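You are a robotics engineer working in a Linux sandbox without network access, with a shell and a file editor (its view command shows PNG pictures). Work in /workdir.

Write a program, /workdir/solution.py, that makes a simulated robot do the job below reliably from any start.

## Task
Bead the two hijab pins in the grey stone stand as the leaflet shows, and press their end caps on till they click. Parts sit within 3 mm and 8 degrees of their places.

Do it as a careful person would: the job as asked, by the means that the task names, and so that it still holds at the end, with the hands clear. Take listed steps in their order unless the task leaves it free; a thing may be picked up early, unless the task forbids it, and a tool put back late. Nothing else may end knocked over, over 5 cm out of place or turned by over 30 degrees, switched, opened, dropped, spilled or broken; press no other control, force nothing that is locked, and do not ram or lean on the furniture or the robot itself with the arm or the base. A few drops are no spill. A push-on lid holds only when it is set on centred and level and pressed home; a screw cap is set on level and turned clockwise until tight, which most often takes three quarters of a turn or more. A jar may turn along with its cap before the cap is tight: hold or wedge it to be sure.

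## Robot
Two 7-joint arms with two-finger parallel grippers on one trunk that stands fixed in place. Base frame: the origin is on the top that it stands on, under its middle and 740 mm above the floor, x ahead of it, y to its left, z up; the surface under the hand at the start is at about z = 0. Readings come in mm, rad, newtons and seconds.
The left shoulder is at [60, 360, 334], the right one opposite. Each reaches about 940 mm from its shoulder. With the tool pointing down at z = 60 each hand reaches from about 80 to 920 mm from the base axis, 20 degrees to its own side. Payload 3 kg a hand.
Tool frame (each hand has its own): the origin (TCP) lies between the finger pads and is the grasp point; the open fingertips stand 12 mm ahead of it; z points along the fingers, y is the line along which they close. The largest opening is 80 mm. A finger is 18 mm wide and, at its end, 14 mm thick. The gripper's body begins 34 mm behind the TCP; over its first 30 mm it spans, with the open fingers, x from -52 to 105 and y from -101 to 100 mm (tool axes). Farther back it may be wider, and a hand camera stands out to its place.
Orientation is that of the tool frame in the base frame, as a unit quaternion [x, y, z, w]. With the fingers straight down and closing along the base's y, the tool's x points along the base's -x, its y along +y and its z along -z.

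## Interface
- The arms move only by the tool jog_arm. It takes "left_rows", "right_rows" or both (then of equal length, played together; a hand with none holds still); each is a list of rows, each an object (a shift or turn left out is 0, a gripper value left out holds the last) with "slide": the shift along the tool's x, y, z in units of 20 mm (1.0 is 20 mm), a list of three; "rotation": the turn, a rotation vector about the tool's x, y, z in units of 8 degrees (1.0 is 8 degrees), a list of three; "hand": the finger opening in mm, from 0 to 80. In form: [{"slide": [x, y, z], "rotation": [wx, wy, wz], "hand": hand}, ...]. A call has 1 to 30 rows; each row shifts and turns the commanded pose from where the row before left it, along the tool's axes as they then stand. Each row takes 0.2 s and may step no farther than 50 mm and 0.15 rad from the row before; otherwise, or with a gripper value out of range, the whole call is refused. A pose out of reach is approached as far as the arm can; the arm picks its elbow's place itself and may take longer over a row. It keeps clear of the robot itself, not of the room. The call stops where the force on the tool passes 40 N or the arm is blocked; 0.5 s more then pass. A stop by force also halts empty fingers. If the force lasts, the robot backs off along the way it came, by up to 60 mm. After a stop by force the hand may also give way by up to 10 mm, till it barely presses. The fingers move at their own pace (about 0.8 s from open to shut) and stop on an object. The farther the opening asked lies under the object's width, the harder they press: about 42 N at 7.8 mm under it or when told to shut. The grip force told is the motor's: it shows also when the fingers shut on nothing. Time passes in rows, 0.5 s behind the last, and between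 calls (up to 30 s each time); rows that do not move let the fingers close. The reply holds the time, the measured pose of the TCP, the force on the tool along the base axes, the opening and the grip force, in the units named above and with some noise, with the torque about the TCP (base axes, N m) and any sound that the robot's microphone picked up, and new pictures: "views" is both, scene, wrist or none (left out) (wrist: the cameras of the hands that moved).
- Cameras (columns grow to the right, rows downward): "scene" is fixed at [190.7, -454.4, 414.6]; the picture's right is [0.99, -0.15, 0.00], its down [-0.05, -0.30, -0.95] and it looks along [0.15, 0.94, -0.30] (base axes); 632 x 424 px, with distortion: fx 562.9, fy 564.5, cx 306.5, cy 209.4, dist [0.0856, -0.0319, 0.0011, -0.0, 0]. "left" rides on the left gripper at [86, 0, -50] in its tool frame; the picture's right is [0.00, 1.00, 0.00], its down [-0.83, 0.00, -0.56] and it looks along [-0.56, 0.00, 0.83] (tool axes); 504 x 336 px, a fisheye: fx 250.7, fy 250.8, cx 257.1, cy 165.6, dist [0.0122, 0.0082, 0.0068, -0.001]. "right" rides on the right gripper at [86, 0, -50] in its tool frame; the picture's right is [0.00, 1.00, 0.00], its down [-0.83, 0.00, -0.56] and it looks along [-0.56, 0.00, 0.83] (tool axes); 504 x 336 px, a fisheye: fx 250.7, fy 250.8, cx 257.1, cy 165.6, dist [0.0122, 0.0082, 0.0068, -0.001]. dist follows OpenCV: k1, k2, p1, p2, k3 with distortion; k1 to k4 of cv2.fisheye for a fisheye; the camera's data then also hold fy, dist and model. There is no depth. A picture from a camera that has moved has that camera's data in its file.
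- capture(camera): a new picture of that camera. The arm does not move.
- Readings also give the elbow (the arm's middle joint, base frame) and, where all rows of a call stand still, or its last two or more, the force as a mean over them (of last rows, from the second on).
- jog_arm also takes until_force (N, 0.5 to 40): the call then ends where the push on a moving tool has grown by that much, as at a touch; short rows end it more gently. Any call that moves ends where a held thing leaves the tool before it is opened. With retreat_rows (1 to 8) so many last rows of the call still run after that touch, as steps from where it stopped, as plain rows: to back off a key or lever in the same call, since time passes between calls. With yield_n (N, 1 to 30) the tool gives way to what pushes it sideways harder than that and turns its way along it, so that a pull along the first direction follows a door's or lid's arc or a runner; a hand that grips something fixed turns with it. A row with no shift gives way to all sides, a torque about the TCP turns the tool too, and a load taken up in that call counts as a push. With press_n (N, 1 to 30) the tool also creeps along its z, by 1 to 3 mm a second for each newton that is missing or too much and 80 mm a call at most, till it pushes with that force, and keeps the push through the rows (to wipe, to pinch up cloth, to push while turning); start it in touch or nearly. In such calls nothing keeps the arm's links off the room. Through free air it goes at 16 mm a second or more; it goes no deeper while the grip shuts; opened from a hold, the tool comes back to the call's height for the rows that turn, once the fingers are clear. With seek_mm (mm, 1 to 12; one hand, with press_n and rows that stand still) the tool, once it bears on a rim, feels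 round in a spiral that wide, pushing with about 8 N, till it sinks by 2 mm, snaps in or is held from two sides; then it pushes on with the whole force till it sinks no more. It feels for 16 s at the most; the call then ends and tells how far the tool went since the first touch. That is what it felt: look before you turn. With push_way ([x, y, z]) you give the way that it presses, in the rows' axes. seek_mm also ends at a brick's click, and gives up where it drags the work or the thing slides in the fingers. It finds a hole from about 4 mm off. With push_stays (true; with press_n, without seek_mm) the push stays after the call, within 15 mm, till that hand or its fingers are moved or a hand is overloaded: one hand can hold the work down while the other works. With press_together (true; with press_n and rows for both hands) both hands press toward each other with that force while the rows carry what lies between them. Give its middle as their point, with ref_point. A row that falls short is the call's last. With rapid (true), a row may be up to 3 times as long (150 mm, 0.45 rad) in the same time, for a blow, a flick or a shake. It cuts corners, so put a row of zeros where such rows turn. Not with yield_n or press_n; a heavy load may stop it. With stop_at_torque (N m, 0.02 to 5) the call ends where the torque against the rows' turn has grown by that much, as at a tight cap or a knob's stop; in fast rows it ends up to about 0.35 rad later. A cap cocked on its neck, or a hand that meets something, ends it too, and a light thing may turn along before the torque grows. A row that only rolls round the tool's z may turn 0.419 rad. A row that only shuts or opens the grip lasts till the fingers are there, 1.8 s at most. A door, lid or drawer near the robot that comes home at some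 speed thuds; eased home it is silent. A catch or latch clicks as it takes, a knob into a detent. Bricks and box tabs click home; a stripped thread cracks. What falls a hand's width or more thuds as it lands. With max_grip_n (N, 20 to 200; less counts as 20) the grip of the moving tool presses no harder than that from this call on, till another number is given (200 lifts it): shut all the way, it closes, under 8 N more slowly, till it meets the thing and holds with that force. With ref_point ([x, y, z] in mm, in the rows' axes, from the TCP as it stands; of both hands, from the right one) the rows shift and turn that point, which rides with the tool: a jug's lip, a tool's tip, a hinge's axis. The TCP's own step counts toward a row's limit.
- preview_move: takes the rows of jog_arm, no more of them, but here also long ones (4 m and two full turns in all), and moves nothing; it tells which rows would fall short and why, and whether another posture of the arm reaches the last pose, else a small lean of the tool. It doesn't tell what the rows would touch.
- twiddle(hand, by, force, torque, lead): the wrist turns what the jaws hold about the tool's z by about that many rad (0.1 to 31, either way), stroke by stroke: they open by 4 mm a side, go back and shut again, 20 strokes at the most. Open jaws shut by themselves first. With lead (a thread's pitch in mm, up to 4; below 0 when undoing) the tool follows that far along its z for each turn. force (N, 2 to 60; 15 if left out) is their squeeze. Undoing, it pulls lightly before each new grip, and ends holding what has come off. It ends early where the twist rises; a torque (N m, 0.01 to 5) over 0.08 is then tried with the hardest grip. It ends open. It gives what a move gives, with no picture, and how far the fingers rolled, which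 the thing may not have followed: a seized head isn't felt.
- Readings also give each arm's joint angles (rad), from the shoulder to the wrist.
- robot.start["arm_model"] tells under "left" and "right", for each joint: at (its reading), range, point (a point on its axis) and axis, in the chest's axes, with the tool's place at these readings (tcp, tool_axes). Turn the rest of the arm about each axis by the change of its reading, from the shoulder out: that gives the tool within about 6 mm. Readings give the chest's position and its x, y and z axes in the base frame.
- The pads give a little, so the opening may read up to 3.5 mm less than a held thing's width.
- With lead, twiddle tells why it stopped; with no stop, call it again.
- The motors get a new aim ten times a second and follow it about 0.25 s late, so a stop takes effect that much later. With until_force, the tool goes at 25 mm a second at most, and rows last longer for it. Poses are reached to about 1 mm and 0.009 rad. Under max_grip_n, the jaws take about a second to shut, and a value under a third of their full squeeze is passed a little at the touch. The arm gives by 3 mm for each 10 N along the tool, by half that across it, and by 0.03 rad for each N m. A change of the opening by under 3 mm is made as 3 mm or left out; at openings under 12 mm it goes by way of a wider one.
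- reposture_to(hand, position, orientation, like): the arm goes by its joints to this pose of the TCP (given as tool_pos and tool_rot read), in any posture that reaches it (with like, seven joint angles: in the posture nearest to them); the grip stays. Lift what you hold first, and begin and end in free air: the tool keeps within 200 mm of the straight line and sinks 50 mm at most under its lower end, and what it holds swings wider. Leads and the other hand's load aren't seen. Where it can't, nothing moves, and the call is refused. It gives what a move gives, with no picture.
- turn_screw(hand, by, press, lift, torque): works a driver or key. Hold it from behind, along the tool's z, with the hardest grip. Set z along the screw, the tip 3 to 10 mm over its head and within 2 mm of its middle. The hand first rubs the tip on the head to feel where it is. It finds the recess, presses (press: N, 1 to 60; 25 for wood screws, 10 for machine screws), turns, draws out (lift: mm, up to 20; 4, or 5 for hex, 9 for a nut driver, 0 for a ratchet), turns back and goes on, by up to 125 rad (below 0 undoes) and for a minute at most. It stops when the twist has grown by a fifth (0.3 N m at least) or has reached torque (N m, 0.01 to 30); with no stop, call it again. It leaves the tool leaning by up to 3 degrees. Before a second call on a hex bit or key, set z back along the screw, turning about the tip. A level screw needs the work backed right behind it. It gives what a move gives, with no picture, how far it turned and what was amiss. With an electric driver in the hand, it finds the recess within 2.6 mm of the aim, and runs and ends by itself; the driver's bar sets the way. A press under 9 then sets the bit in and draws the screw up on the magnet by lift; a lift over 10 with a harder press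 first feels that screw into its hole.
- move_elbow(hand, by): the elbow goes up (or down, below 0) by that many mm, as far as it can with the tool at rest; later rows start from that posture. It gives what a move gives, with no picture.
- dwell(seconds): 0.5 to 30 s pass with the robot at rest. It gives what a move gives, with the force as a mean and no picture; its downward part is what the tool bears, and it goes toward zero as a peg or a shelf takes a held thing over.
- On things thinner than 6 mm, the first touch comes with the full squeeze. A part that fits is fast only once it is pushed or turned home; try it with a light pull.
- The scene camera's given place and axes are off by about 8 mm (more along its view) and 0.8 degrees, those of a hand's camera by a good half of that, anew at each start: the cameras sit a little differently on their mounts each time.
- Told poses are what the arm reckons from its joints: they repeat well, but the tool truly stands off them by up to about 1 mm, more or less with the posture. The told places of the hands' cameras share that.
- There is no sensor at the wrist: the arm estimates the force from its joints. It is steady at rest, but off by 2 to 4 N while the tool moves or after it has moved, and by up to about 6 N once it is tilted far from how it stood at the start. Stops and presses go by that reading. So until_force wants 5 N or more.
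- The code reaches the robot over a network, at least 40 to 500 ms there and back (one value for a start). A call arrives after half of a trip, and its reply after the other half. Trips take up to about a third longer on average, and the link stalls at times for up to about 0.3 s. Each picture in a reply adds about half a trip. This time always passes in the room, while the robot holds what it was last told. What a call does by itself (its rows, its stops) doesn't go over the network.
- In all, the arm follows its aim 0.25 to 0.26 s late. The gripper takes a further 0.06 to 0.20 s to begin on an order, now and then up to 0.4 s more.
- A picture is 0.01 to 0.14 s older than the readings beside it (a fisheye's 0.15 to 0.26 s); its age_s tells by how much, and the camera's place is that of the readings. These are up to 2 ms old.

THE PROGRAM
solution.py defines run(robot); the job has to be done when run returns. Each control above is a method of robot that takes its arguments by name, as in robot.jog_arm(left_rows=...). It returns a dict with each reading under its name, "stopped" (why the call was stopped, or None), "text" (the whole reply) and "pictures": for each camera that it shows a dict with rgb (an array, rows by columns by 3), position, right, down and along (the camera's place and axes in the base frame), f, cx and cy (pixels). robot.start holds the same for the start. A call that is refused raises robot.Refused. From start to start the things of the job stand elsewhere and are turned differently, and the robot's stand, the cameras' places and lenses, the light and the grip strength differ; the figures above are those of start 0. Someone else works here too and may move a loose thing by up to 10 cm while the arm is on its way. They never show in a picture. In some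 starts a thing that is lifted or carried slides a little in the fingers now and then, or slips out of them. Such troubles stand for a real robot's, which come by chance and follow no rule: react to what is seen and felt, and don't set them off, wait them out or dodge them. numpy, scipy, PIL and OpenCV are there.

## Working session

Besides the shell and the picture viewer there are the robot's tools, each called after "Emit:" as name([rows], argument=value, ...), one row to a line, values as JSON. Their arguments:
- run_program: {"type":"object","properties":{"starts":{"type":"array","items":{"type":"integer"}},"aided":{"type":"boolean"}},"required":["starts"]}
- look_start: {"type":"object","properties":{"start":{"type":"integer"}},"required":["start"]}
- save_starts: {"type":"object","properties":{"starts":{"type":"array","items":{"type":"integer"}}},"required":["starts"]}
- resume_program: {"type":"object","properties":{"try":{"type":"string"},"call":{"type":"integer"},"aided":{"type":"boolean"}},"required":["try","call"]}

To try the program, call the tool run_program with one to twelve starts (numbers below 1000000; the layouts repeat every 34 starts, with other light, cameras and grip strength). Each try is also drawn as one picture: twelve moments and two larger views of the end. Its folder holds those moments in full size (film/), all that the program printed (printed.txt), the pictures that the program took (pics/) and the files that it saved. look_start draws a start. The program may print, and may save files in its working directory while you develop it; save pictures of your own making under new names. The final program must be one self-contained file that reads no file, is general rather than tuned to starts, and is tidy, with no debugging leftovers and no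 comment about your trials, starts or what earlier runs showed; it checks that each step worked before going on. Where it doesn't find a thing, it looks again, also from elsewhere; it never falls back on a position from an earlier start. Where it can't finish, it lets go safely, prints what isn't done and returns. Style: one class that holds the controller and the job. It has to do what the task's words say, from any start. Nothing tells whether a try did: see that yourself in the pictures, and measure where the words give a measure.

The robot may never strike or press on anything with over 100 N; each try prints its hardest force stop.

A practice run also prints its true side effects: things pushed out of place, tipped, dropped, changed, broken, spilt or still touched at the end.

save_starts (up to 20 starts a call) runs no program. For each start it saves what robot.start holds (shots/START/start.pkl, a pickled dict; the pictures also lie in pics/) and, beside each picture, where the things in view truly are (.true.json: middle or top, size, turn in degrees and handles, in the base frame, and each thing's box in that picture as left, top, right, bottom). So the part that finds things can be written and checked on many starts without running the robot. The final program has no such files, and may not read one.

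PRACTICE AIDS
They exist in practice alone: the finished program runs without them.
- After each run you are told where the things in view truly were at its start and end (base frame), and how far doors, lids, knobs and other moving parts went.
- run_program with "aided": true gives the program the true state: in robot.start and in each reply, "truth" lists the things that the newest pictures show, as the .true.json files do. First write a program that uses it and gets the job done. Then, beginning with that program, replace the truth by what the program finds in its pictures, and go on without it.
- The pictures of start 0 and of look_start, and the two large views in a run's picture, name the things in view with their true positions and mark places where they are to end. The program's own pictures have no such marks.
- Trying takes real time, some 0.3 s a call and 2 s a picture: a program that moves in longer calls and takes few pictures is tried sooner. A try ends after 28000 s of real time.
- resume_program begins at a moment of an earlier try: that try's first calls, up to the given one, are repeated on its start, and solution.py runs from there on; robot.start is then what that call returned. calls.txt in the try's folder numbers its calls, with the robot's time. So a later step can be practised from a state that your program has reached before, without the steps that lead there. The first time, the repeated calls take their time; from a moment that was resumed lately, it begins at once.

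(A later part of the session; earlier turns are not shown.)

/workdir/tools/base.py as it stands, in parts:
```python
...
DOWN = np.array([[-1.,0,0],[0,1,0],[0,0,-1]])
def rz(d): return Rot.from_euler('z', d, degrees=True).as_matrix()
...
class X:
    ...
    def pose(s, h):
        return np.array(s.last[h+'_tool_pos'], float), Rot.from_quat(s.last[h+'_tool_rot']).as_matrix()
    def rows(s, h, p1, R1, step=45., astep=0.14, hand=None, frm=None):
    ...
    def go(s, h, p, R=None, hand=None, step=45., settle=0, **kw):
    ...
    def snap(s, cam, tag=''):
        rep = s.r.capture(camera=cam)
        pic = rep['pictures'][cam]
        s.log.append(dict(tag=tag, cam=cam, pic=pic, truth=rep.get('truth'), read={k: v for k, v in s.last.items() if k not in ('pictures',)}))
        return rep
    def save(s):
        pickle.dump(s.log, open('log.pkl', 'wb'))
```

View /workdir/out/m1.png

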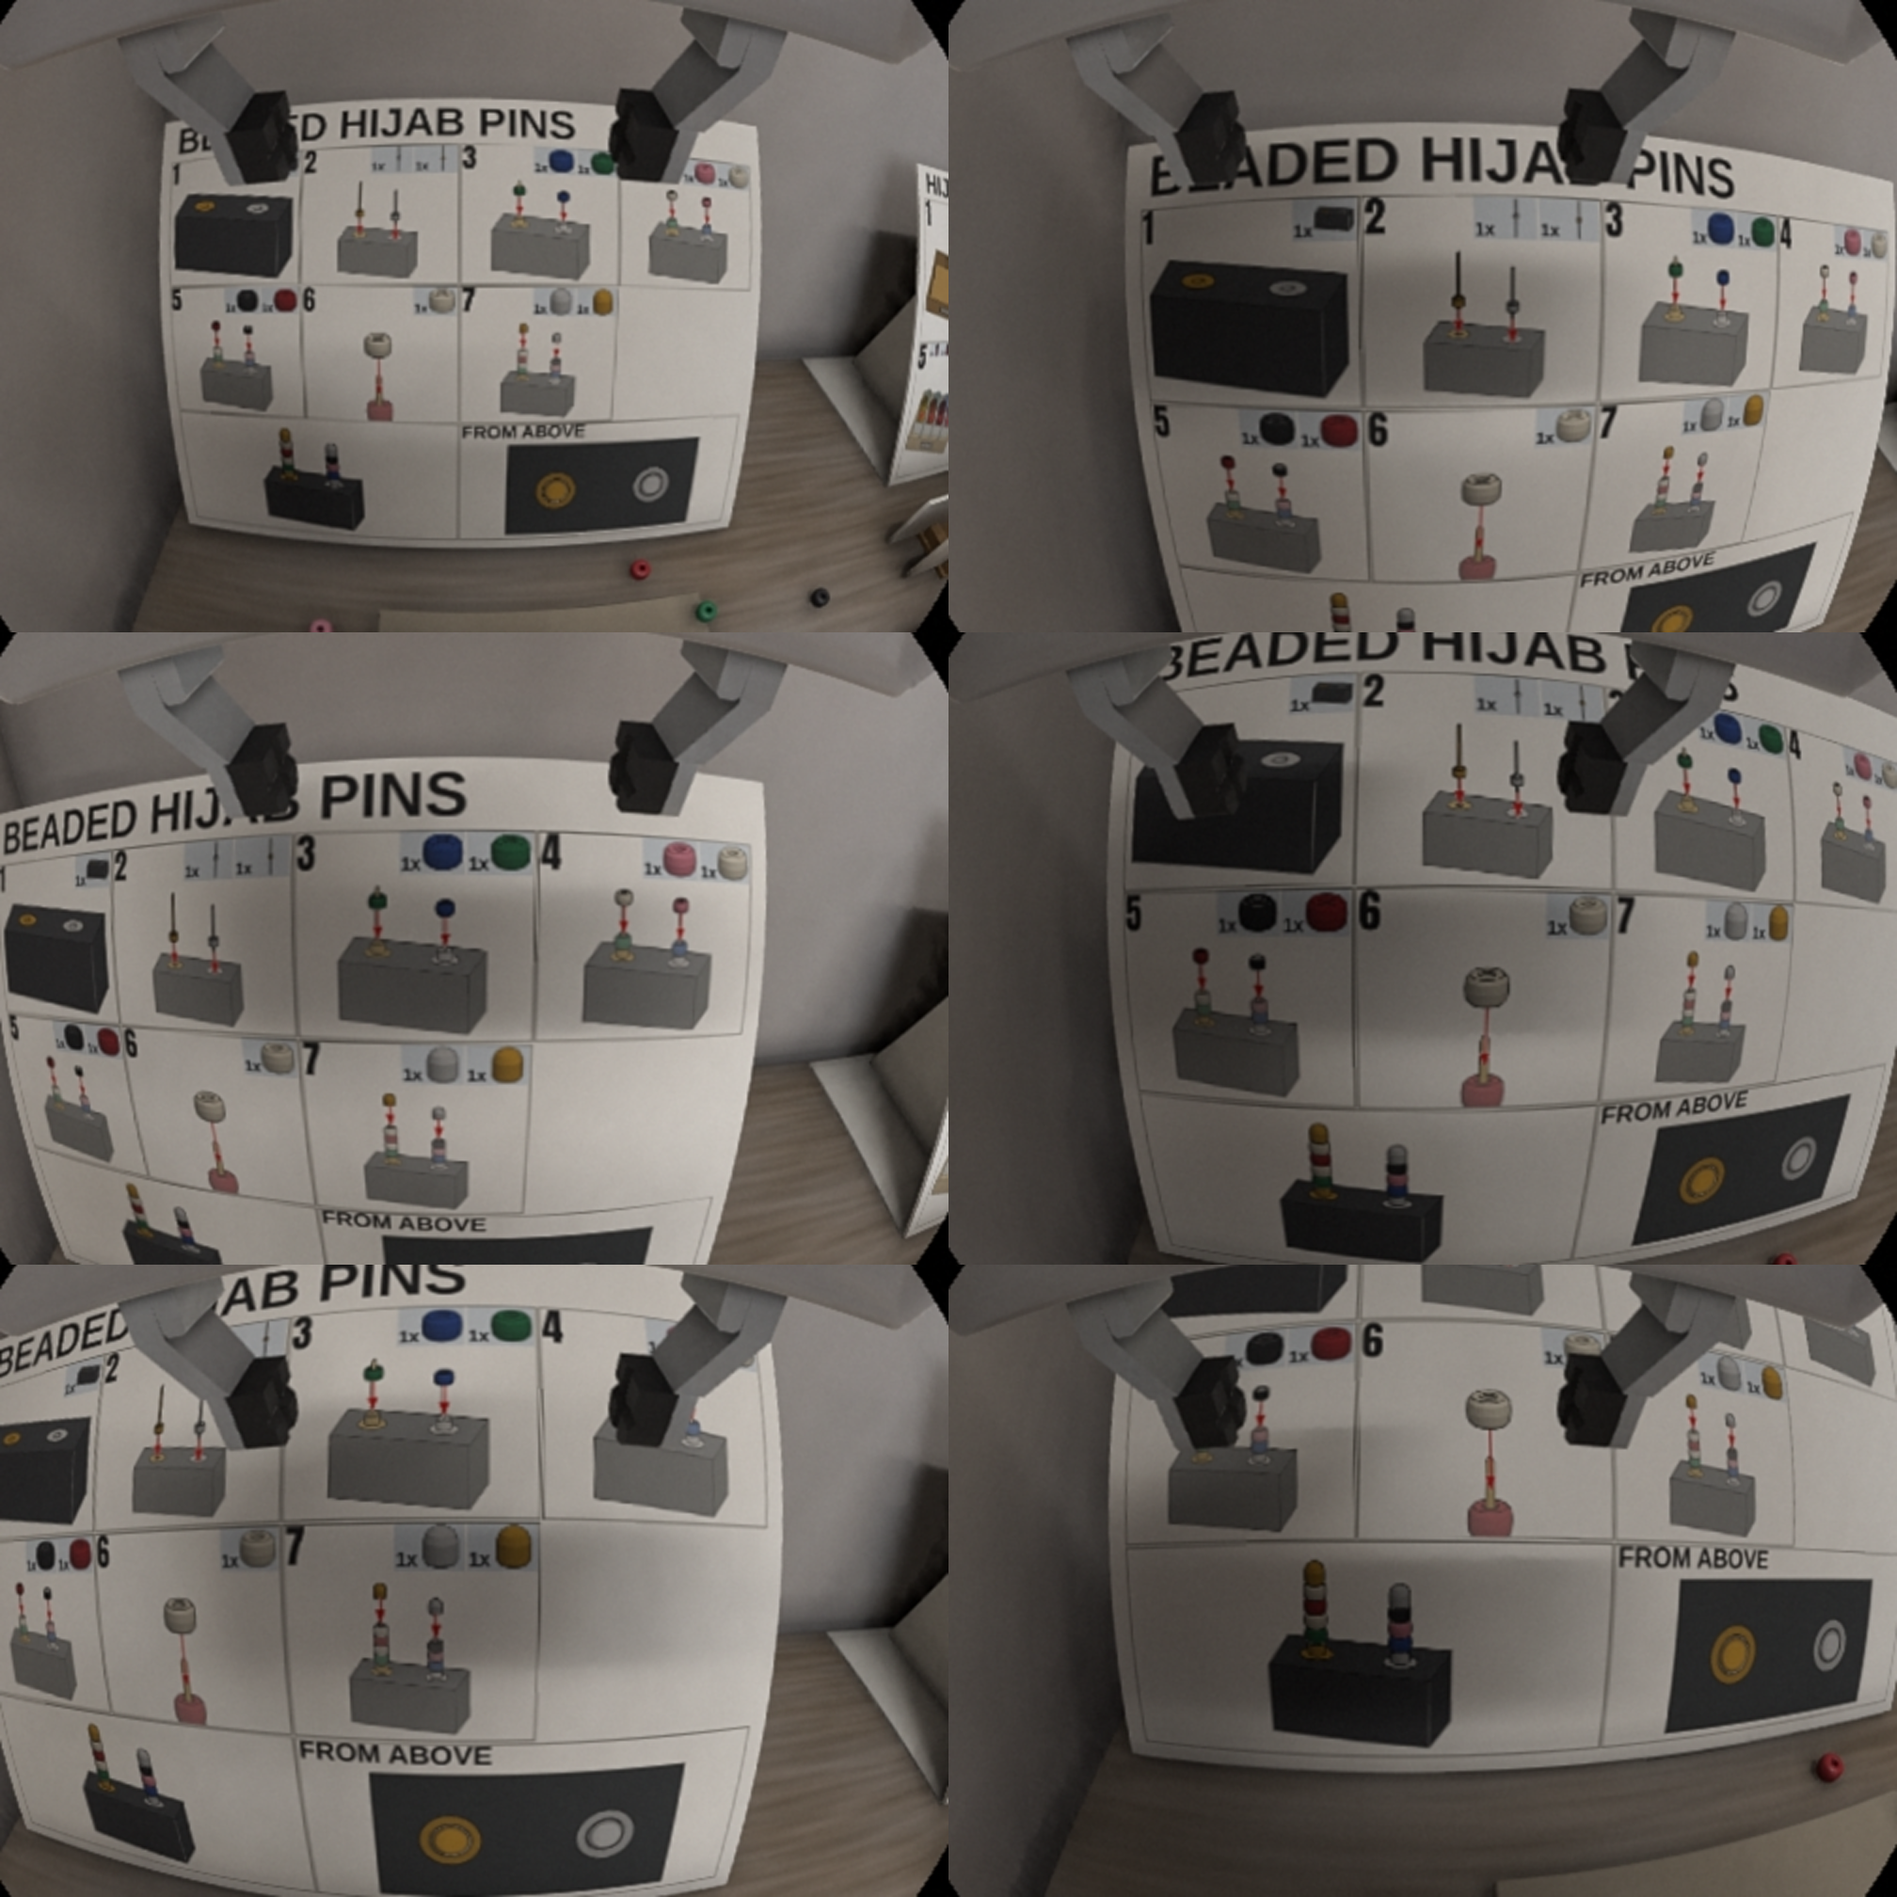

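View /workdir/out/m2.png

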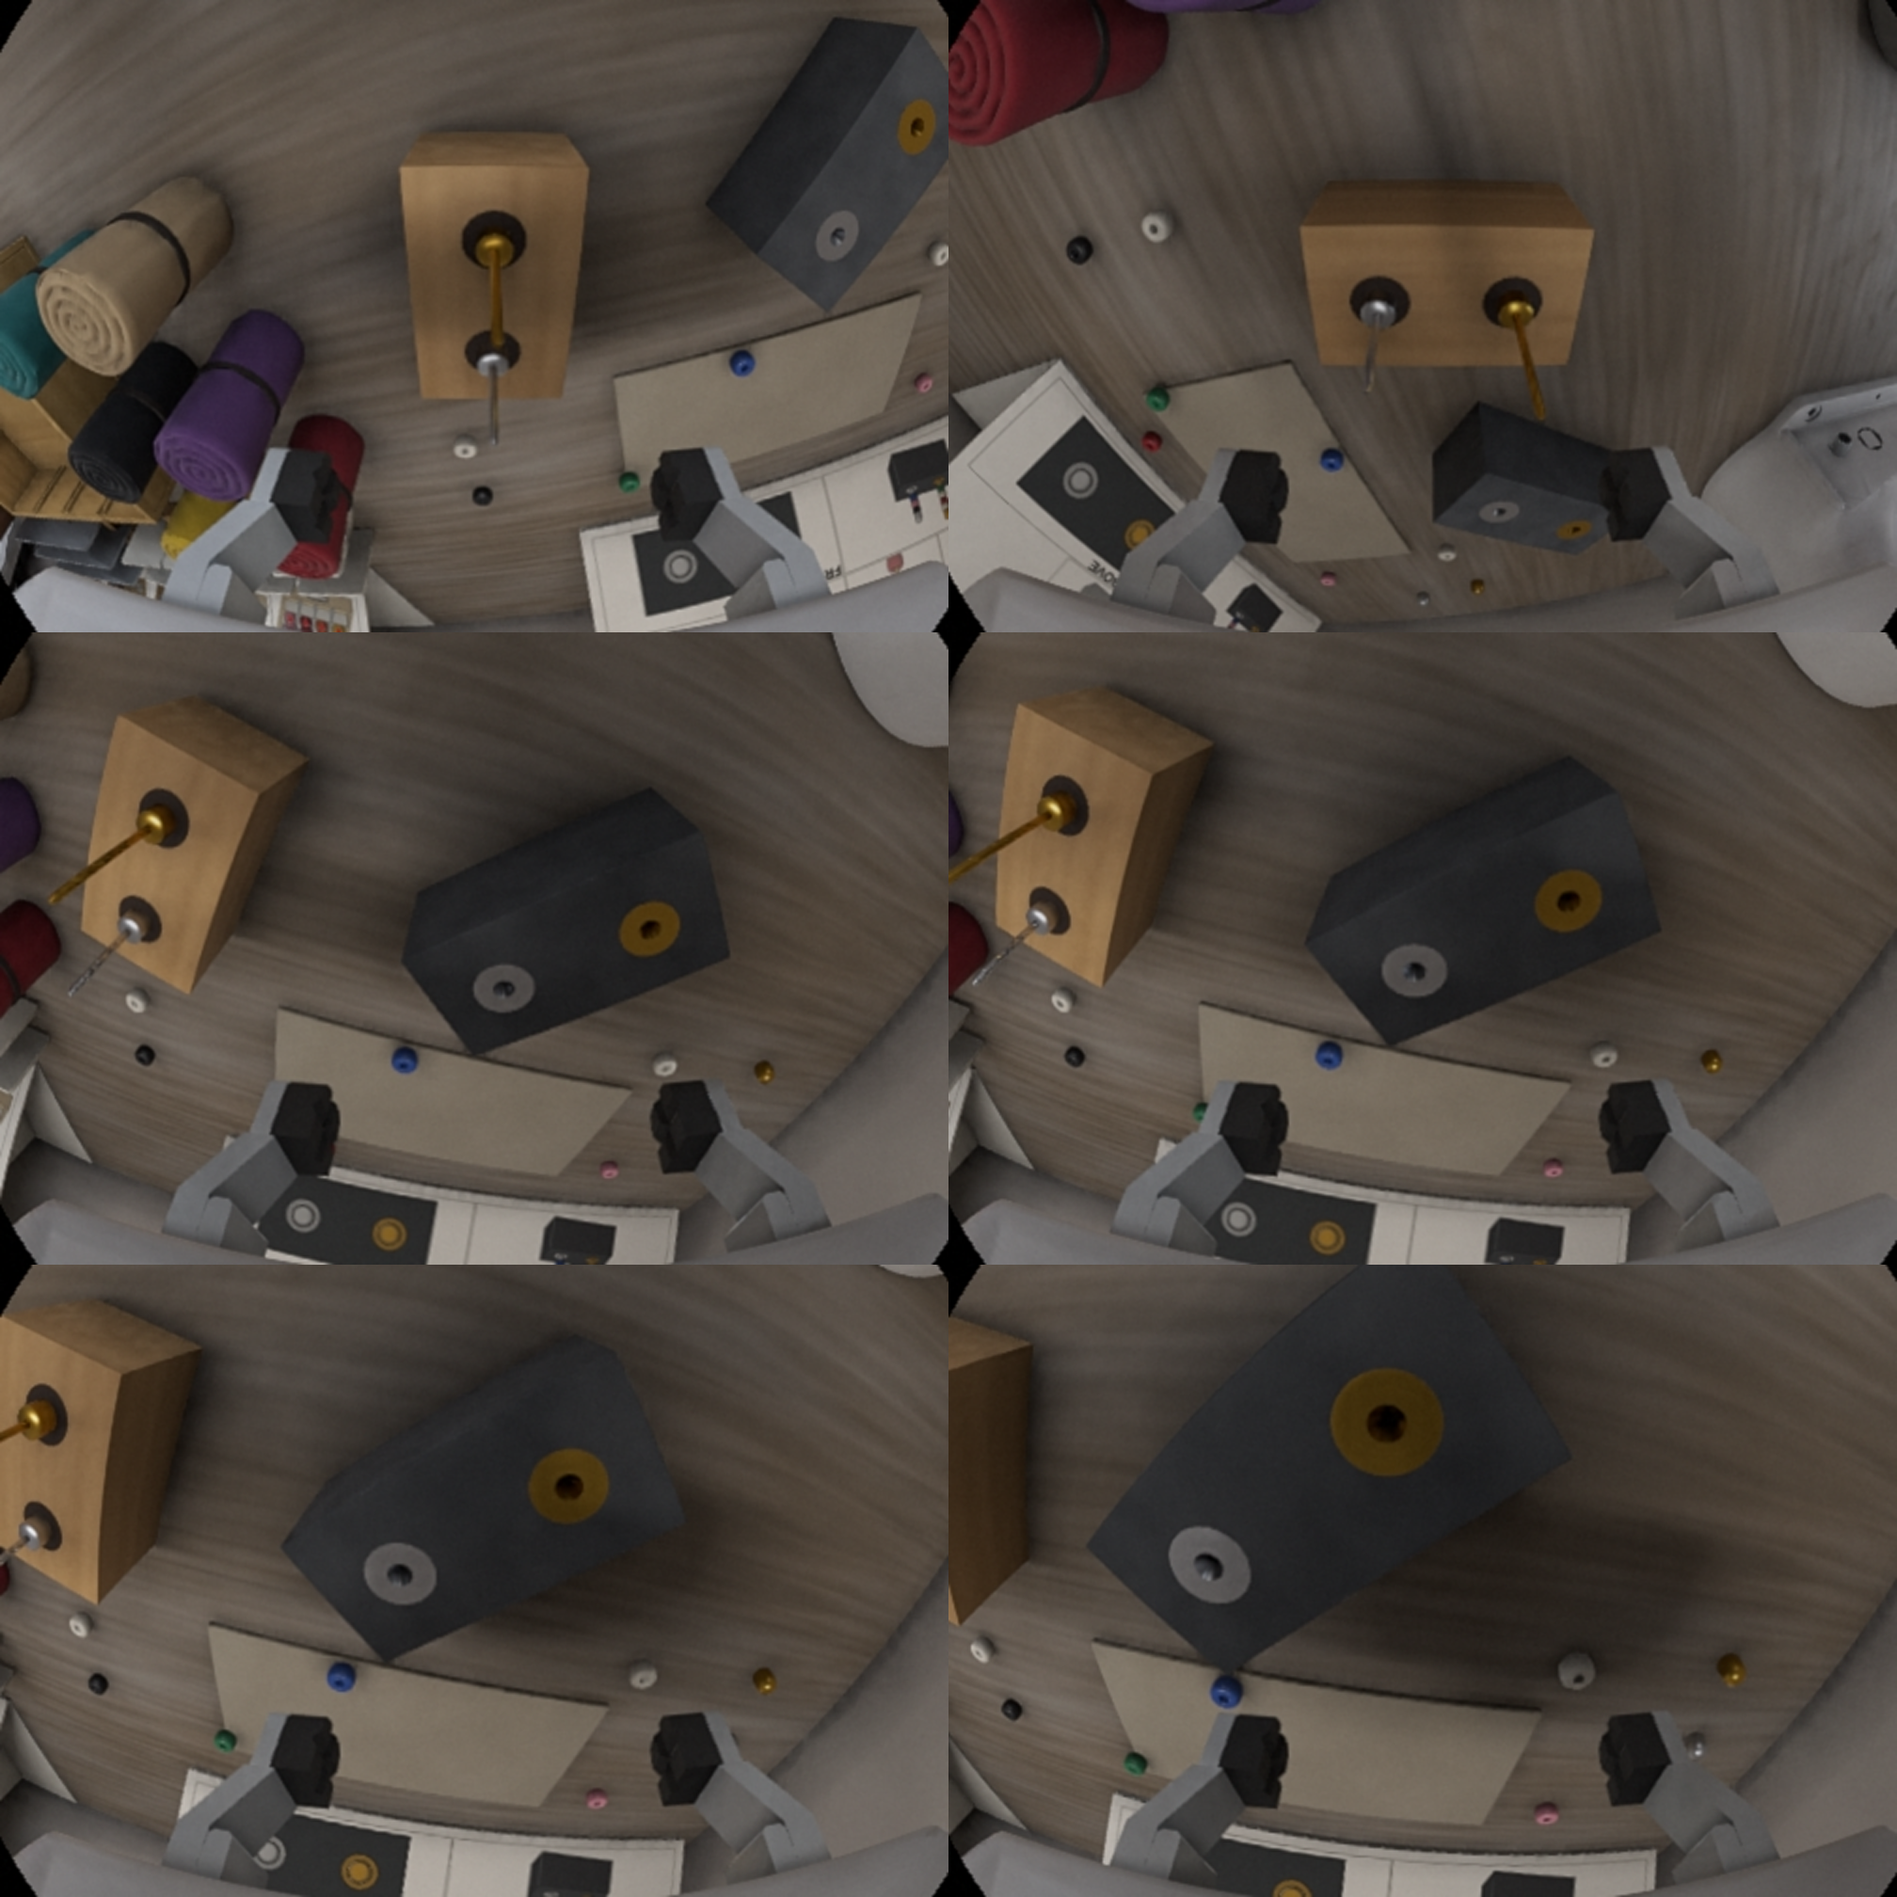

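```bash
cd /workdir; cat > tools/truth.py <<'E'
import json,pickle,numpy as np
def things(s):
    T={}
    for ss in (s,s+34,s+68):
      for c in ('scene','left','right'):
        try: J=json.load(open(f'/workdir/shots/{ss}/pics/000_{c}.true.json'))
        except FileNotFoundError: continue
        for t in J['things']:
            if ss==s or t['name'] in('bead','end cap','pin stand','hijab pin','leaflet','bead board','wooden block'):
                T[(t['name'],tuple(t['centre']))]=t
    return list(T.values())
E
python3 - <<'E'
import sys; sys.path.insert(0,'tools')
from truth import *
import cv2
im=np.full((900,900,3),255,np.uint8)
P=lambda x,y:(int(700-y),int(800-x))
cv2.circle(im,P(60,360),70,(0,0,0),2); cv2.circle(im,P(60,360),260,(150,150,150),1);cv2.circle(im,P(60,-360),790,(150,150,150),1)
col={'bead':(255,0,0),'end cap':(0,150,255),'pin stand':(0,0,0),'hijab pin':(0,160,0),'rolled hijab':(200,0,200),'leaflet':(0,0,255),'bead board':(200,200,0)}
seen={}
for s in range(34):
    for t in things(s):
        seen.setdefault(t['name'],t)
        x,y,z=t['centre']
        if t['name'] in('bead','end cap','hijab pin'): cv2.circle(im,P(x,y),3,col[t['name']],-1)
        else:
            a=np.radians(t['yaw']);u=np.array([np.cos(a),np.sin(a)]);v=np.array([-u[1],u[0]])
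            pts=[np.array([x,y])+i*u*t['size'][0]/2+j*v*t['size'][1]/2 for i,j in((1,1),(1,-1),(-1,-1),(-1,1))]
            cv2.polylines(im,[np.array([P(*p) for p in pts])],True,col.get(t['name'],(100,100,100)),1)
        dl=np.hypot(x-60,y-360);dr=np.hypot(x-60,y+360)
        if t['name'] in('bead','end cap','hijab pin','pin stand') and dl<270 and dr>740: print(s,t['name'],(x,y),int(dl),int(dr))
for k,t in seen.items(): print(k,t['size'],t['foot_top_z'])
for g in range(0,801,100):
    cv2.putText(im,str(g),(870,800-g),0,.4,(0,0,0)); 
for g in range(-200,701,100): cv2.putText(im,str(g),(700-g-10,890),0,.4,(0,0,0))
cv2.imwrite('out/m1.png',im)
E
```

```text
0 end cap (193.0, 514.0) 203 884
0 end cap (307.0, 371.0) 247 771
2 bead (312.0, 382.0) 252 783
3 end cap (279.0, 470.0) 245 858
4 end cap (178.0, 407.0) 127 776
5 end cap (205.0, 484.0) 190 856
6 pin stand (225.0, 424.0) 176 801
6 bead (322.0, 343.0) 262 750
6 bead (225.0, 569.0) 266 943
6 end cap (315.0, 440.0) 267 839
7 bead (305.0, 345.0) 245 746
7 end cap (156.0, 431.0) 119 796
8 bead (275.0, 420.0) 223 809
8 bead (314.0, 340.0) 254 744
8 end cap (214.0, 458.0) 182 832
9 end cap (316.0, 408.0) 260 809
11 pin stand (307.0, 361.0) 247 762
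12 pin stand (267.0, 425.0) 216 811
13 bead (295.0, 413.0) 240 807
14 end cap (160.0, 386.0) 103 752
15 end cap (322.0, 358.0) 262 764
16 bead (299.0, 457.0) 257 851
17 end cap (281.0, 349.0) 221 742
18 end cap (308.0, 376.0) 248 776
19 bead (155.0, 440.0) 124 805
19 bead (321.0, 395.0) 263 798
20 pin stand (280.0, 381.0) 221 772
21 pin stand (303.0, 420.0) 250 816
22 pin stand (259.0, 395.0) 202 780
22 end cap (181.0, 502.0) 186 870
23 bead (262.0, 399.0) 205 785
23 end cap (302.0, 422.0) 249 818
24 end cap (248.0, 492.0) 229 872
24 end cap (259.0, 403.0) 203 788
26 pin stand (232.0, 430.0) 185 808
26 end cap (135.0, 503.0) 161 866
27 end cap (294.0, 444.0) 248 837
28 bead (286.0, 432.0) 237 823
28 end cap (237.0, 383.0) 178 763
30 end cap (293.0, 461.0) 253 853
30 end cap (317.0, 410.0) 261 811
31 bead (272.0, 436.0) 225 823
32 end cap (289.0, 379.0) 229 773
33 end cap (236.0, 408.0) 182 787
pin stand [110.0, 55.0, 52.0] [0.0, 52.0]
hijab pin [12.0, 11.0, 104.0] [3.0, 107.0]
bead [15.0, 15.0, 10.0] [0.0, 10.0]
end cap [13.0, 13.0, 14.0] [0.0, 14.0]
rolled hijab [48.0, 48.0, 92.0] [0.0, 92.0]
leaflet [420.0, 193.0, 265.0] [0.0, 265.0]
long divider [254.0, 4.0, 58.0] [6.0, 64.0]
bead board [220.0, 115.0, 5.0] [0.0, 5.0]
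wooden block [100.0, 60.0, 50.0] [0.0, 50.0]
divider holder [160.0, 63.0, 18.0] [0.0, 18.0]
```

View /workdir/out/m1.png

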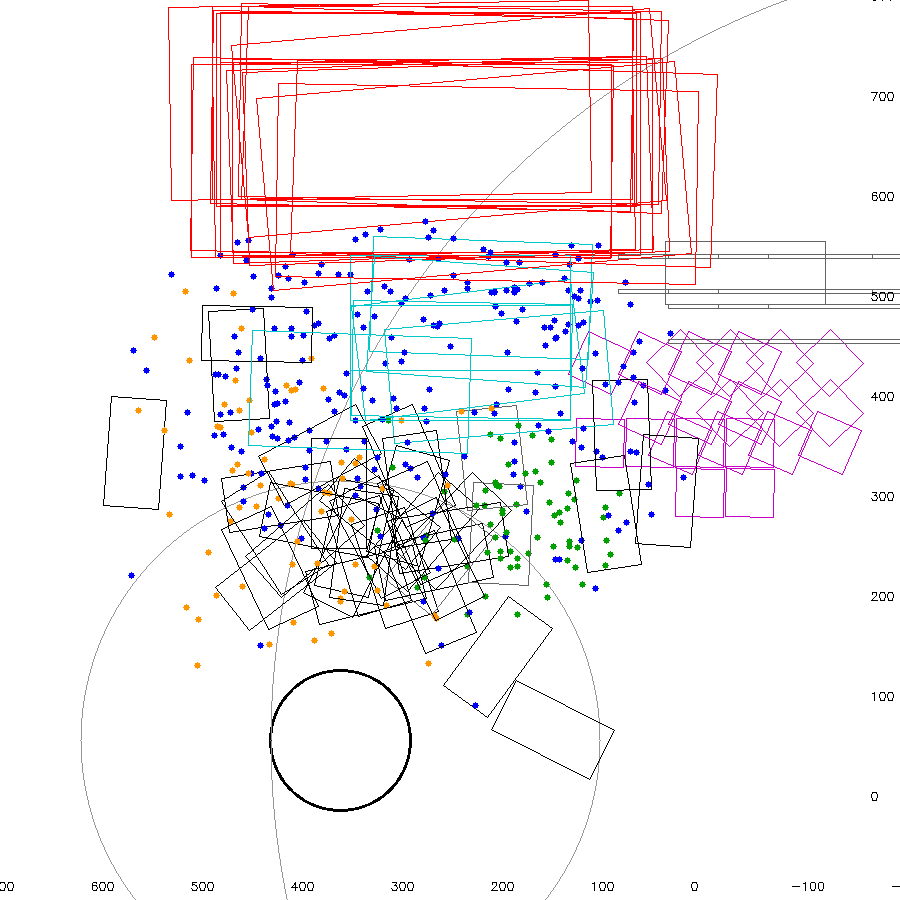

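```bash
cd /workdir; python3 - <<'E'
import pickle,numpy as np,sys
sys.path.insert(0,'tools')
from scipy.spatial.transform import Rotation as Rot
np.set_printoptions(precision=2,suppress=True,linewidth=150)
for s in (0,5):
  d=pickle.load(open(f'shots/{s}/start.pkl','rb'))
  for h in('left','right'):
    m=d['arm_model'][h]
    P=np.array(m['point']+[m['tcp']]);A=np.array(m['axis']+m['tool_axes'])
    for j in range(7):
        R=Rot.from_rotvec(-m['at'][j]*A[j]).as_matrix()
        P[j+1:]=(P[j+1:]-P[j])@R.T+P[j];A[j+1:]=A[j+1:]@R.T
    print(s,h);print(np.c_[P[:7],A[:7]]);print(P[7],A[7:].round(3).tolist(), d['chest position'])
from truth import *
for s in range(34):
    T=things(s)
    big=[t for t in T if t['name'] in('pin stand','rolled hijab','leaflet','long divider')]
    pins=[t for t in T if t['name']=='hijab pin']
    big.append(dict(name='block',centre=np.mean([p['centre'] for p in pins],0),size=[100,60,50],yaw=pins[0]['yaw']+90))
    out=[]
    for t in T:
        if t['name'] in('bead','end cap'):
            for b in big+[x for x in T if x['name'] in('bead','end cap') and x is not t]:
                a=np.radians(b['yaw']);dv=np.array(t['centre'][:2])-b['centre'][:2]
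                l=np.abs([dv@[np.cos(a),np.sin(a)],dv@[-np.sin(a),np.cos(a)]])
                dist=np.linalg.norm(np.maximum(l-np.array(b['size'][:2])/2,0)) if b['name'] not in('rolled hijab','bead','end cap') else np.linalg.norm(dv)-b['size'][0]/2
                if dist<(45 if b['size'][2]>20 else 33): out.append('%s-%s %d'%(t['name'],b['name'],dist))
    print(s,out)
E
```

```text
0 left
[[ 60.   360.     0.     0.     0.    -1.  ]
 [ 60.   360.     0.     0.     1.     0.  ]
 [ 59.98 360.01 315.98   0.     0.    -1.  ]
 [142.51 360.03 316.06   0.     1.    -0.  ]
 [ 60.01 360.02 700.06  -0.    -0.    -1.  ]
 [ 60.01 360.02 700.06   0.     1.     0.  ]
 [-27.98 359.99 807.05  -0.    -0.    -1.  ]]
[-27.99 360.1  907.05] [[1.0, -0.0, -0.0], [0.0, 1.0, -0.0], [0.0, 0.0, 1.0]] [0.1, 0.1, 334.1]
0 right
[[  60.   -360.      0.      0.      0.      1.  ]
 [  60.   -360.      0.      0.      1.      0.  ]
 [  60.04 -359.99  316.      0.     -0.      1.  ]
 [ 142.51 -359.97  315.99    0.      1.     -0.  ]
 [  60.03 -359.98  699.94    0.      0.      1.  ]
 [  60.03 -359.98  699.94   -0.      1.     -0.  ]
 [ -27.98 -359.94  806.9    -0.      0.      1.  ]]
[ -27.99 -359.89  906.9 ] [[1.0, 0.0, 0.0], [-0.0, 1.0, -0.0], [-0.0, 0.0, 1.0]] [0.1, 0.1, 334.1]
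5 left
[[ 60.   360.     0.     0.     0.    -1.  ]
 [ 60.   360.     0.     0.     1.     0.  ]
 [ 60.01 359.96 316.04  -0.    -0.    -1.  ]
 [142.55 360.01 316.07  -0.     1.    -0.  ]
 [ 60.07 359.95 700.1   -0.    -0.    -1.  ]
 [ 60.07 359.95 700.1   -0.     1.    -0.  ]
 [-27.91 359.98 807.14   0.    -0.    -1.  ]]
[-27.95 360.04 907.14] [[1.0, -0.0, 0.0], [-0.0, 1.0, -0.0], [-0.0, 0.0, 1.0]] [0.1, -0.0, 334.0]
5 right
[[  60.   -360.      0.      0.      0.      1.  ]
 [  60.   -360.      0.      0.      1.      0.  ]
 [  60.01 -359.95  316.02   -0.     -0.      1.  ]
 [ 142.51 -359.98  316.01    0.      1.      0.  ]
 [  59.92 -360.09  699.96   -0.     -0.      1.  ]
 [  59.92 -360.09  699.96    0.      1.      0.  ]
 [ -28.12 -360.02  806.96    0.     -0.      1.  ]]
[ -28.04 -360.09  906.96] [[1.0, -0.0, -0.0], [0.0, 1.0, 0.0], [0.0, -0.0, 1.0]] [0.1, -0.0, 334.0]
0 []
1 ['bead-leaflet 25']
2 ['bead-leaflet 41']
3 ['bead-leaflet 38']
4 []
5 ['bead-block 35', 'end cap-block 36']
6 []
7 ['bead-bead 30', 'bead-bead 30']
8 []
9 ['bead-leaflet 26']
10 []
11 []
12 []
13 []
14 ['bead-leaflet 41', 'bead-block 43']
15 ['bead-leaflet 29', 'bead-block 27']
16 ['bead-leaflet 34']
17 ['bead-bead 31', 'bead-pin stand 44', 'bead-bead 31', 'bead-leaflet 36', 'end cap-pin stand 38']
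18 ['bead-block 43']
19 ['bead-pin stand 40', 'bead-leaflet 35', 'bead-leaflet 32', 'end cap-pin stand 34']
20 ['bead-pin stand 39']
21 ['bead-leaflet 24']
22 ['bead-block 26']
23 ['bead-pin stand 40', 'bead-pin stand 25']
24 []
25 ['bead-bead 30', 'bead-bead 30']
26 ['bead-pin stand 35']
27 ['bead-pin stand 42']
28 ['bead-leaflet 33']
29 ['bead-leaflet 31']
30 ['bead-block 36', 'bead-leaflet 42']
31 ['bead-pin stand 34', 'bead-block 44', 'bead-pin stand 40', 'bead-bead 30', 'bead-block 40', 'bead-bead 30', 'end cap-pin stand 38']
32 []
33 ['bead-leaflet 35', 'end cap-pin stand 31']
```

```bash
cd /workdir; cat > tools/kin.py <<'E'
import numpy as np
LO=np.array([-2.862,-1.728,-2.862,0.105,-2.862,-0.576,-3.648]);HI=np.array([2.862,1.728,2.862,3.037,2.862,3.124,2.077])
def _Rz(a):
    a=np.asarray(a,float);c,s=np.cos(a),np.sin(a);o=np.zeros(a.shape+(3,3));o[...,0,0]=c;o[...,0,1]=-s;o[...,1,0]=s;o[...,1,1]=c;o[...,2,2]=1;return o
def _Ry(a):
    a=np.asarray(a,float);c,s=np.cos(a),np.sin(a);o=np.zeros(a.shape+(3,3));o[...,0,0]=c;o[...,0,2]=s;o[...,2,0]=-s;o[...,2,2]=c;o[...,1,1]=1;return o
SH={'left':np.array([60,360,334.]),'right':np.array([60,-360,334.])}
SG={'left':np.array([-1,1,-1,1,-1,1,-1.]),'right':np.ones(7)}
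def fk(h,q):
    q=np.asarray(q)*SG[h]
    R1=_Rz(q[...,0]);R3=R1@_Ry(q[...,1])@_Rz(q[...,2]);E=SH[h]+R3@[82.5,0,316];R4=R3@_Ry(q[...,3]);W=E+R4@[-82.5,0,384]
    R5=R4@_Rz(q[...,4]);R6=R5@_Ry(q[...,5]);return W+R6@[-88,0,207.],R6@_Rz(q[...,6]),dict(R1=R1,R3=R3,E=E,R4=R4,W=W,R5=R5,R6=R6)
def ik(h,p,R,q7=None):
    if q7 is None:q7=np.linspace(LO[6],HI[6],120)
    t7=q7*SG[h][6]
    R6=R@_Rz(-t7);d=p-R6@[-88,0,207.]-SH[h];L=np.linalg.norm(d,axis=-1)
    a,b=np.hypot(82.5,316),np.hypot(82.5,384)
    with np.errstate(invalid='ignore'):
        q4=np.arccos((L*L-a*a-b*b)/(2*a*b))+np.arctan2(82.5,316)+np.arctan2(82.5,384)
        v=_Ry(-q4)@[82.5,0,316]+[-82.5,0,384]
        d6=np.einsum('nij,ni->nj',R6,d)
        out=[]
        for s6 in(1,-1):
            q6=np.arctan2(-d6[:,0],d6[:,2])+s6*np.arccos(v[:,2]/np.hypot(d6[:,0],d6[:,2]))
            q6=(q6+1.5)%(2*np.pi)-1.5
            R5=R6@_Ry(-q6);d5=np.einsum('nij,ni->nj',R5,d)
            q5=np.arctan2(-d5[:,1]/v[:,0],d5[:,0]/v[:,0])
            R3=R5@_Rz(-q5)@_Ry(-q4)
            for s in(1,-1):
                q2=s*np.arccos(R3[:,2,2]);q1=np.arctan2(s*R3[:,1,2],s*R3[:,0,2]);q3=np.arctan2(s*R3[:,2,1],-s*R3[:,2,0])
                out.append(np.stack([q1,q2,q3,q4,q5,q6,t7],-1)*SG[h])
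        Q=np.concatenate(out)
        return Q[np.all((Q>=LO)&(Q<=HI),1)]
def toolR(head,tilt):
    "head: direction (deg) from the TCP to the camera; tilt: camera side raised (deg)"
    return _Rz(np.radians(head+180))@_Ry(np.radians(tilt))@np.diag([-1.,1,-1])
E
python3 - <<'E'
import sys,pickle; sys.path.insert(0,'tools')
from kin import *
np.set_printoptions(precision=2,suppress=True,linewidth=150)
d=pickle.load(open('shots/0/start.pkl','rb'))
for h in SH:
    q=np.array(d['arm_model'][h]['at']);p,R,_=fk(h,q);print(p,d[h+'_tool_pos']);print(q,ik(h,p,R,q[6:]))
print(toolR(180,30)@[86,0,-50],toolR(90,30)@[86,0,-50])
def best(h,p,head,tilt):
    Q=ik(h,np.array(p,float),toolR(head,tilt))
    if not len(Q): return None
    c=np.abs(Q[:,2])+np.abs(Q[:,4])
    return Q[np.argmin(c)]
for p in([135,503,14],[232,430,70],[232,430,140],[160,386,14],[156,431,14],[193,514,14],[225,569,14]):
  for t in (0,15,25,35,45):
    hl=np.degrees(np.arctan2(360-p[1],60-p[0]));hr=np.degrees(np.arctan2(p[1]+360,p[0]-60))
    print(p,t,'L',best('left',p,hl,t),'R',best('right',p,hr,t))
E
```

```text
[330.18 512.27 351.62] [330.3, 512.1, 351.5]
[-0.5  -0.79 -0.01  2.72 -0.01  1.21 -0.51] [[-0.5  -0.79 -0.01  2.72 -0.01  1.21 -0.51]]
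[484.3   25.99 304.17] [484.5, 26.0, 304.0]
[ 0.64  0.1   0.1   2.01 -0.01  1.03  0.75] [[ 0.64  0.1   0.1   2.01 -0.01  1.03  0.75]]
[-49.48   0.    86.3 ] [ 0.   49.48 86.3 ]
[135, 503, 14] 0 L [-0.48  0.31 -0.23  2.93  2.49  0.12 -2.11] R None
[135, 503, 14] 15 L [-1.91  0.73  0.99  2.88  1.75 -0.57 -1.58] R None
[135, 503, 14] 25 L [-0.01  0.31 -0.73  3.03  0.87  0.45 -0.57] R [ 1.46  1.54  0.07  0.49 -0.09  0.68 -3.12]
[135, 503, 14] 35 L [-1.11  0.23  0.02  2.98 -0.01  0.54  0.01] R [ 1.47  1.38  0.02  0.87 -0.04  0.28 -3.12]
[135, 503, 14] 45 L [-1.11  0.31  0.02  2.86 -0.01  0.75  0.01] R [ 1.48  1.4   0.01  0.95 -0.03  0.01 -3.12]
[232, 430, 70] 0 L [-0.74  0.12  0.47  2.85  2.85 -0.19 -2.73] R None
[232, 430, 70] 15 L [-0.77  0.33  0.47  2.67  2.85 -0.46 -2.78] R [ 1.33  1.06  0.04  1.17 -0.05  0.65 -3.12]
[232, 430, 70] 25 L [-1.55 -0.44  1.49  3.03  0.78  0.8  -0.52] R [ 1.34  1.01  0.02  1.35 -0.04  0.35 -3.12]
[232, 430, 70] 35 L [ 0.06 -0.02 -0.45  2.96 -0.01  0.8   0.01] R [ 1.35  1.    0.01  1.45 -0.03  0.07 -3.12]
[232, 430, 70] 45 L [-0.47  0.11  0.07  2.84 -0.01  0.98  0.01] R [ 1.36  1.04 -0.    1.5  -0.02 -0.18 -3.12]
[232, 430, 140] 0 L [ 0.93 -0.44 -1.04  2.93  2.4  -0.57 -2.16] R None
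[232, 430, 140] 15 L None R [ 1.33  0.93  0.04  1.21 -0.05  0.74 -3.12]
[232, 430, 140] 25 L [-1.23 -0.83  1.13  3.04  0.75  1.23 -0.57] R [ 1.33  0.87  0.03  1.4  -0.04  0.43 -3.12]
[232, 430, 140] 35 L [-0.36 -0.32 -0.03  2.97 -0.01  1.1   0.01] R [ 1.34  0.85  0.01  1.52 -0.03  0.15 -3.12]
[232, 430, 140] 45 L [-0.33 -0.17 -0.06  2.86 -0.01  1.23  0.01] R [ 1.35  0.88 -0.    1.59 -0.02 -0.11 -3.12]
[160, 386, 14] 0 L [ 0.28  0.29 -0.21  3.03  2.82  0.19 -2.49] R [ 1.41  1.09  0.04  1.18 -0.05  0.87 -3.12]
[160, 386, 14] 15 L [-0.24  0.36  0.43  3.03  1.97 -0.04 -1.53] R [ 1.42  0.99  0.02  1.48 -0.04  0.42 -3.12]
[160, 386, 14] 25 L [-1.    0.77  0.89  2.89  1.92 -0.56 -1.72] R [ 1.43  0.98  0.01  1.59 -0.03  0.14 -3.12]
[160, 386, 14] 35 L [ 1.31  0.62 -0.97  3.03  1.2   0.87 -0.76] R [ 1.44  1.   -0.    1.66 -0.02 -0.13 -3.12]
[160, 386, 14] 45 L [-0.27  0.28  0.01  3.02 -0.01  0.63  0.01] R [ 1.44  1.06 -0.01  1.68 -0.02 -0.38 -3.12]
[156, 431, 14] 0 L [ 0.06  0.3  -0.29  3.02  2.67  0.19 -2.25] R [ 1.42  1.4   0.09  0.6  -0.09  1.14 -3.12]
[156, 431, 14] 15 L [-0.95  0.41  0.69  3.03  1.77 -0.17 -1.39] R [ 1.43  1.13  0.03  1.19 -0.05  0.56 -3.12]
[156, 431, 14] 25 L [ 0.09  0.77 -0.87  2.82 -2.01 -0.57  1.84] R [ 1.44  1.1   0.02  1.34 -0.04  0.26 -3.12]
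[156, 431, 14] 35 L [ 0.56  0.4  -0.8   3.04  0.87  0.64 -0.57] R [ 1.44  1.11  0.    1.43 -0.03 -0.   -3.12]
[156, 431, 14] 45 L [-0.66  0.29  0.02  2.98 -0.01  0.66  0.01] R [ 1.45  1.15 -0.01  1.46 -0.02 -0.25 -3.12]
[193, 514, 14] 0 L [-1.32  0.33  0.12  2.85 -2.29  0.05  1.93] R None
[193, 514, 14] 15 L [-0.28  0.23 -0.31  3.03  0.78  0.2  -0.52] R None
[193, 514, 14] 25 L [-0.88  0.21  0.01  2.98 -0.01  0.39  0.01] R None
[193, 514, 14] 35 L [-0.88  0.27  0.02  2.86 -0.01  0.62  0.01] R None
[193, 514, 14] 45 L [-0.88  0.35  0.02  2.74 -0.01  0.83  0.01] R [ 1.41  1.54  0.02  0.68 -0.04  0.14 -3.12]
[225, 569, 14] 0 L [-1.    0.29  0.16  3.04  0.25 -0.19 -0.18] R None
[225, 569, 14] 15 L [-0.91  0.24  0.01  2.91 -0.01  0.25  0.01] R None
[225, 569, 14] 25 L [-0.92  0.27  0.02  2.8  -0.01  0.51  0.01] R None
[225, 569, 14] 35 L [-0.92  0.34  0.02  2.68 -0.01  0.74  0.01] R None
[225, 569, 14] 45 L [-0.92  0.43  0.02  2.55 -0.01  0.95  0.01] R None
```

```bash
cd /workdir; cat > tools/e2.py <<'E'
def campose(c, target, up=(0,0,1)):
    a=np.array(target,float)-c; a/=np.linalg.norm(a)
    r=np.cross(a,up); r/=np.linalg.norm(r); d=np.cross(a,r)
    r,d=-r,-d
    C=np.array([[0,1,0],[-.828,0,-.561],[-.561,0,.828]]).T
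    R=np.c_[r,d,a]@C.T
    return np.array(c)-R@[86,0,-50], R
def repo(x,h,p,R,like=None):
    try:
        kw={} if like is None else dict(like=list(map(float,like)))
        x.last=x.r.reposture_to(hand=h,position=list(map(float,p)),orientation=list(map(float,Rot.from_matrix(R).as_quat())),**kw)
        print('repo',h,x.pose(h)[0]-p,x.last[h+'_joint angles'],x.last['time_s'],x.last['stopped'])
    except x.r.Refused as e: print('refused',e)
def run(robot):
    x = X(robot)
    x.go('right', [400,-250,330])
    x.go('left', [400,200,300])
    p,R=campose([400,-20,360],[400,200,360]); print(p)
    Q=ik('right',p,R); print(len(Q))
    repo(x,'right',p,R)
    x.snap('right')
    x.go('left', [400,200,300], rz(-90)@DOWN); x.snap('right')
    x.go('left', [400,200,300], rz(0)@DOWN)
    x.go('left', [400,200,300], rz(90)@DOWN); x.snap('right')
    x.go('left', [400,110,350], rz(90)@DOWN, hand=20,settle=3); x.snap('right'); x.snap('left')
    x.go('left', [400,110,350], rz(0)@DOWN, hand=0,settle=3); x.snap('right'); x.snap('left')
    r=robot.preview_move(left_rows=x.rows('left',np.array([150,360,50.]),DOWN,step=200))
    print(r)
    x.save()
E
cat tools/base.py tools/kin.py tools/e2.py > solution.py
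```

```text
(no output)
```

Emit:
run_program(starts=[3])

```text
start 3: the program ran to its end; ended at 28 s after 16 calls; force stops 1, the hardest at 40 N; side effects: none; picture: runs/005_start3/film.png
truly, at the start (base frame, mm): pin stand middle [244.0, 347.0, 26.0], turned -27.0 degrees; hijab pin middle [249.0, 190.0, 55.0], turned -98.0 degrees; bead middle [278.0, 74.0, 5.0], turned 124.0 degrees; bead middle [448.0, 67.0, 5.0], turned 119.0 degrees; bead middle [462.0, 371.0, 10.0], turned 134.0 degrees; bead middle [510.0, 132.0, 5.0], turned -60.0 degrees; hijab pin middle [296.0, 184.0, 50.0], turned -98.0 degrees; bead middle [396.0, 204.0, 10.0], turned -85.0 degrees; bead middle [475.0, 267.0, 10.0], turned 112.0 degrees; bead middle [421.0, 434.0, 5.0], turned -173.0 degrees; end cap middle [279.0, 470.0, 7.0], turned 108.0 degrees; end cap middle [336.0, 463.0, 7.0], turned -66.0 degrees; rolled hijab middle [387.0, -50.0, 46.0], turned -115.0 degrees; leaflet middle [643.0, 276.0, 133.0], turned -89.0 degrees; rolled hijab middle [387.0, -130.0, 46.0], turned 44.0 degrees; rolled hijab middle [307.0, -50.0, 46.0], turned 178.0 degrees
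truly, at the end (base frame, mm): pin stand middle [244.0, 347.0, 26.0], turned -27.0 degrees; hijab pin middle [249.0, 190.0, 55.0], turned -98.0 degrees; bead middle [278.0, 74.0, 5.0], turned 124.0 degrees; bead middle [448.0, 67.0, 5.0], turned 119.0 degrees; bead middle [462.0, 371.0, 10.0], turned 134.0 degrees; bead middle [510.0, 132.0, 5.0], turned -60.0 degrees; hijab pin middle [296.0, 184.0, 50.0], turned -98.0 degrees; bead middle [396.0, 204.0, 10.0], turned -85.0 degrees; bead middle [475.0, 267.0, 10.0], turned 112.0 degrees; bead middle [421.0, 434.0, 5.0], turned -173.0 degrees; end cap middle [279.0, 470.0, 7.0], turned 108.0 degrees; end cap middle [336.0, 463.0, 7.0], turned -66.0 degrees; rolled hijab middle [387.0, -50.0, 46.0], turned -115.0 degrees; wooden block middle [273.0, 187.0, 25.0], turned -8.0 degrees; rolled hijab middle [307.0, -50.0, 46.0], turned 178.0 degrees; bead board middle [439.0, 257.0, 3.0], turned -77.0 degrees
go right [ 400. -250.  330.] err [-0.2  0.4 -0.1] rot [0. 0. 0.] F [0.4, 0.7, -1.7] gap 80.0 0.0 t 3.1 
go left [400. 200. 300.] err [ 0.1 -0.2 -0.5] rot [0.23 0.23 0.11] F [0.1, -0.4, 0.7] gap 80.0 0.0 t 5.2 
[400.    69.65 403.16]
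108
repo right [0.6  0.15 0.54] [2.087, -0.775, -1.216, 2.505, -0.143, 0.199, -0.744] 9.7 None
go left [400. 200. 300.] err [ 0.  -0.4 -0.8] rot [0.   0.   0.16] F [1.4, -0.7, 0.9] gap 80.0 0.1 t 13.6 
go left [400. 200. 300.] err [ 0.4 -0.1  1.4] rot [0.   0.11 0.11] F [0.8, -0.9, 1.7] gap 80.0 0.0 t 17.5 
go left [400. 200. 300.] err [ 0.4 -0.3 -0.1] rot [ 0.24 -0.24 -0.16] F [-2.3, 0.2, 0.9] gap 80.0 0.0 t 20.8 
go left [400. 110. 350.] err [ 0.4 10.4 -8.7] rot [-1.13  0.65  0.49] F [3.3, 33.2, -19.0] gap 20.2 0.1 t 23.6 
go left [400. 110. 350.] err [ 2.4  9.9 -9. ] rot [ 0.25  2.53 86.75] F [-0.3, 2.3, -1.2] gap 1.0 0.1 t 26.1 stopped in row 2 (left hand): the force on the tool passed its limit at 40 N (the readings are from after the stop) (hand on the other arm); the commanded pose is now the measured one
{'stopped': None, 'text': 'left hand would fall short: row 6, 7, 8, 9, 10, 11 (row 6: joint 2, 4 at its end (1 is at the shoulder); short by 16.0 mm and 0.052 rad; no clear posture reaches the last pose from here)', 'left hand would fall short': 'row 6, 7, 8, 9, 10, 11 (row 6: joint 2, 4 at its end (1 is at the shoulder); short by 16.0 mm and 0.052 rad; no clear posture reaches the last pose from here)', 'pictures': {}}
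```

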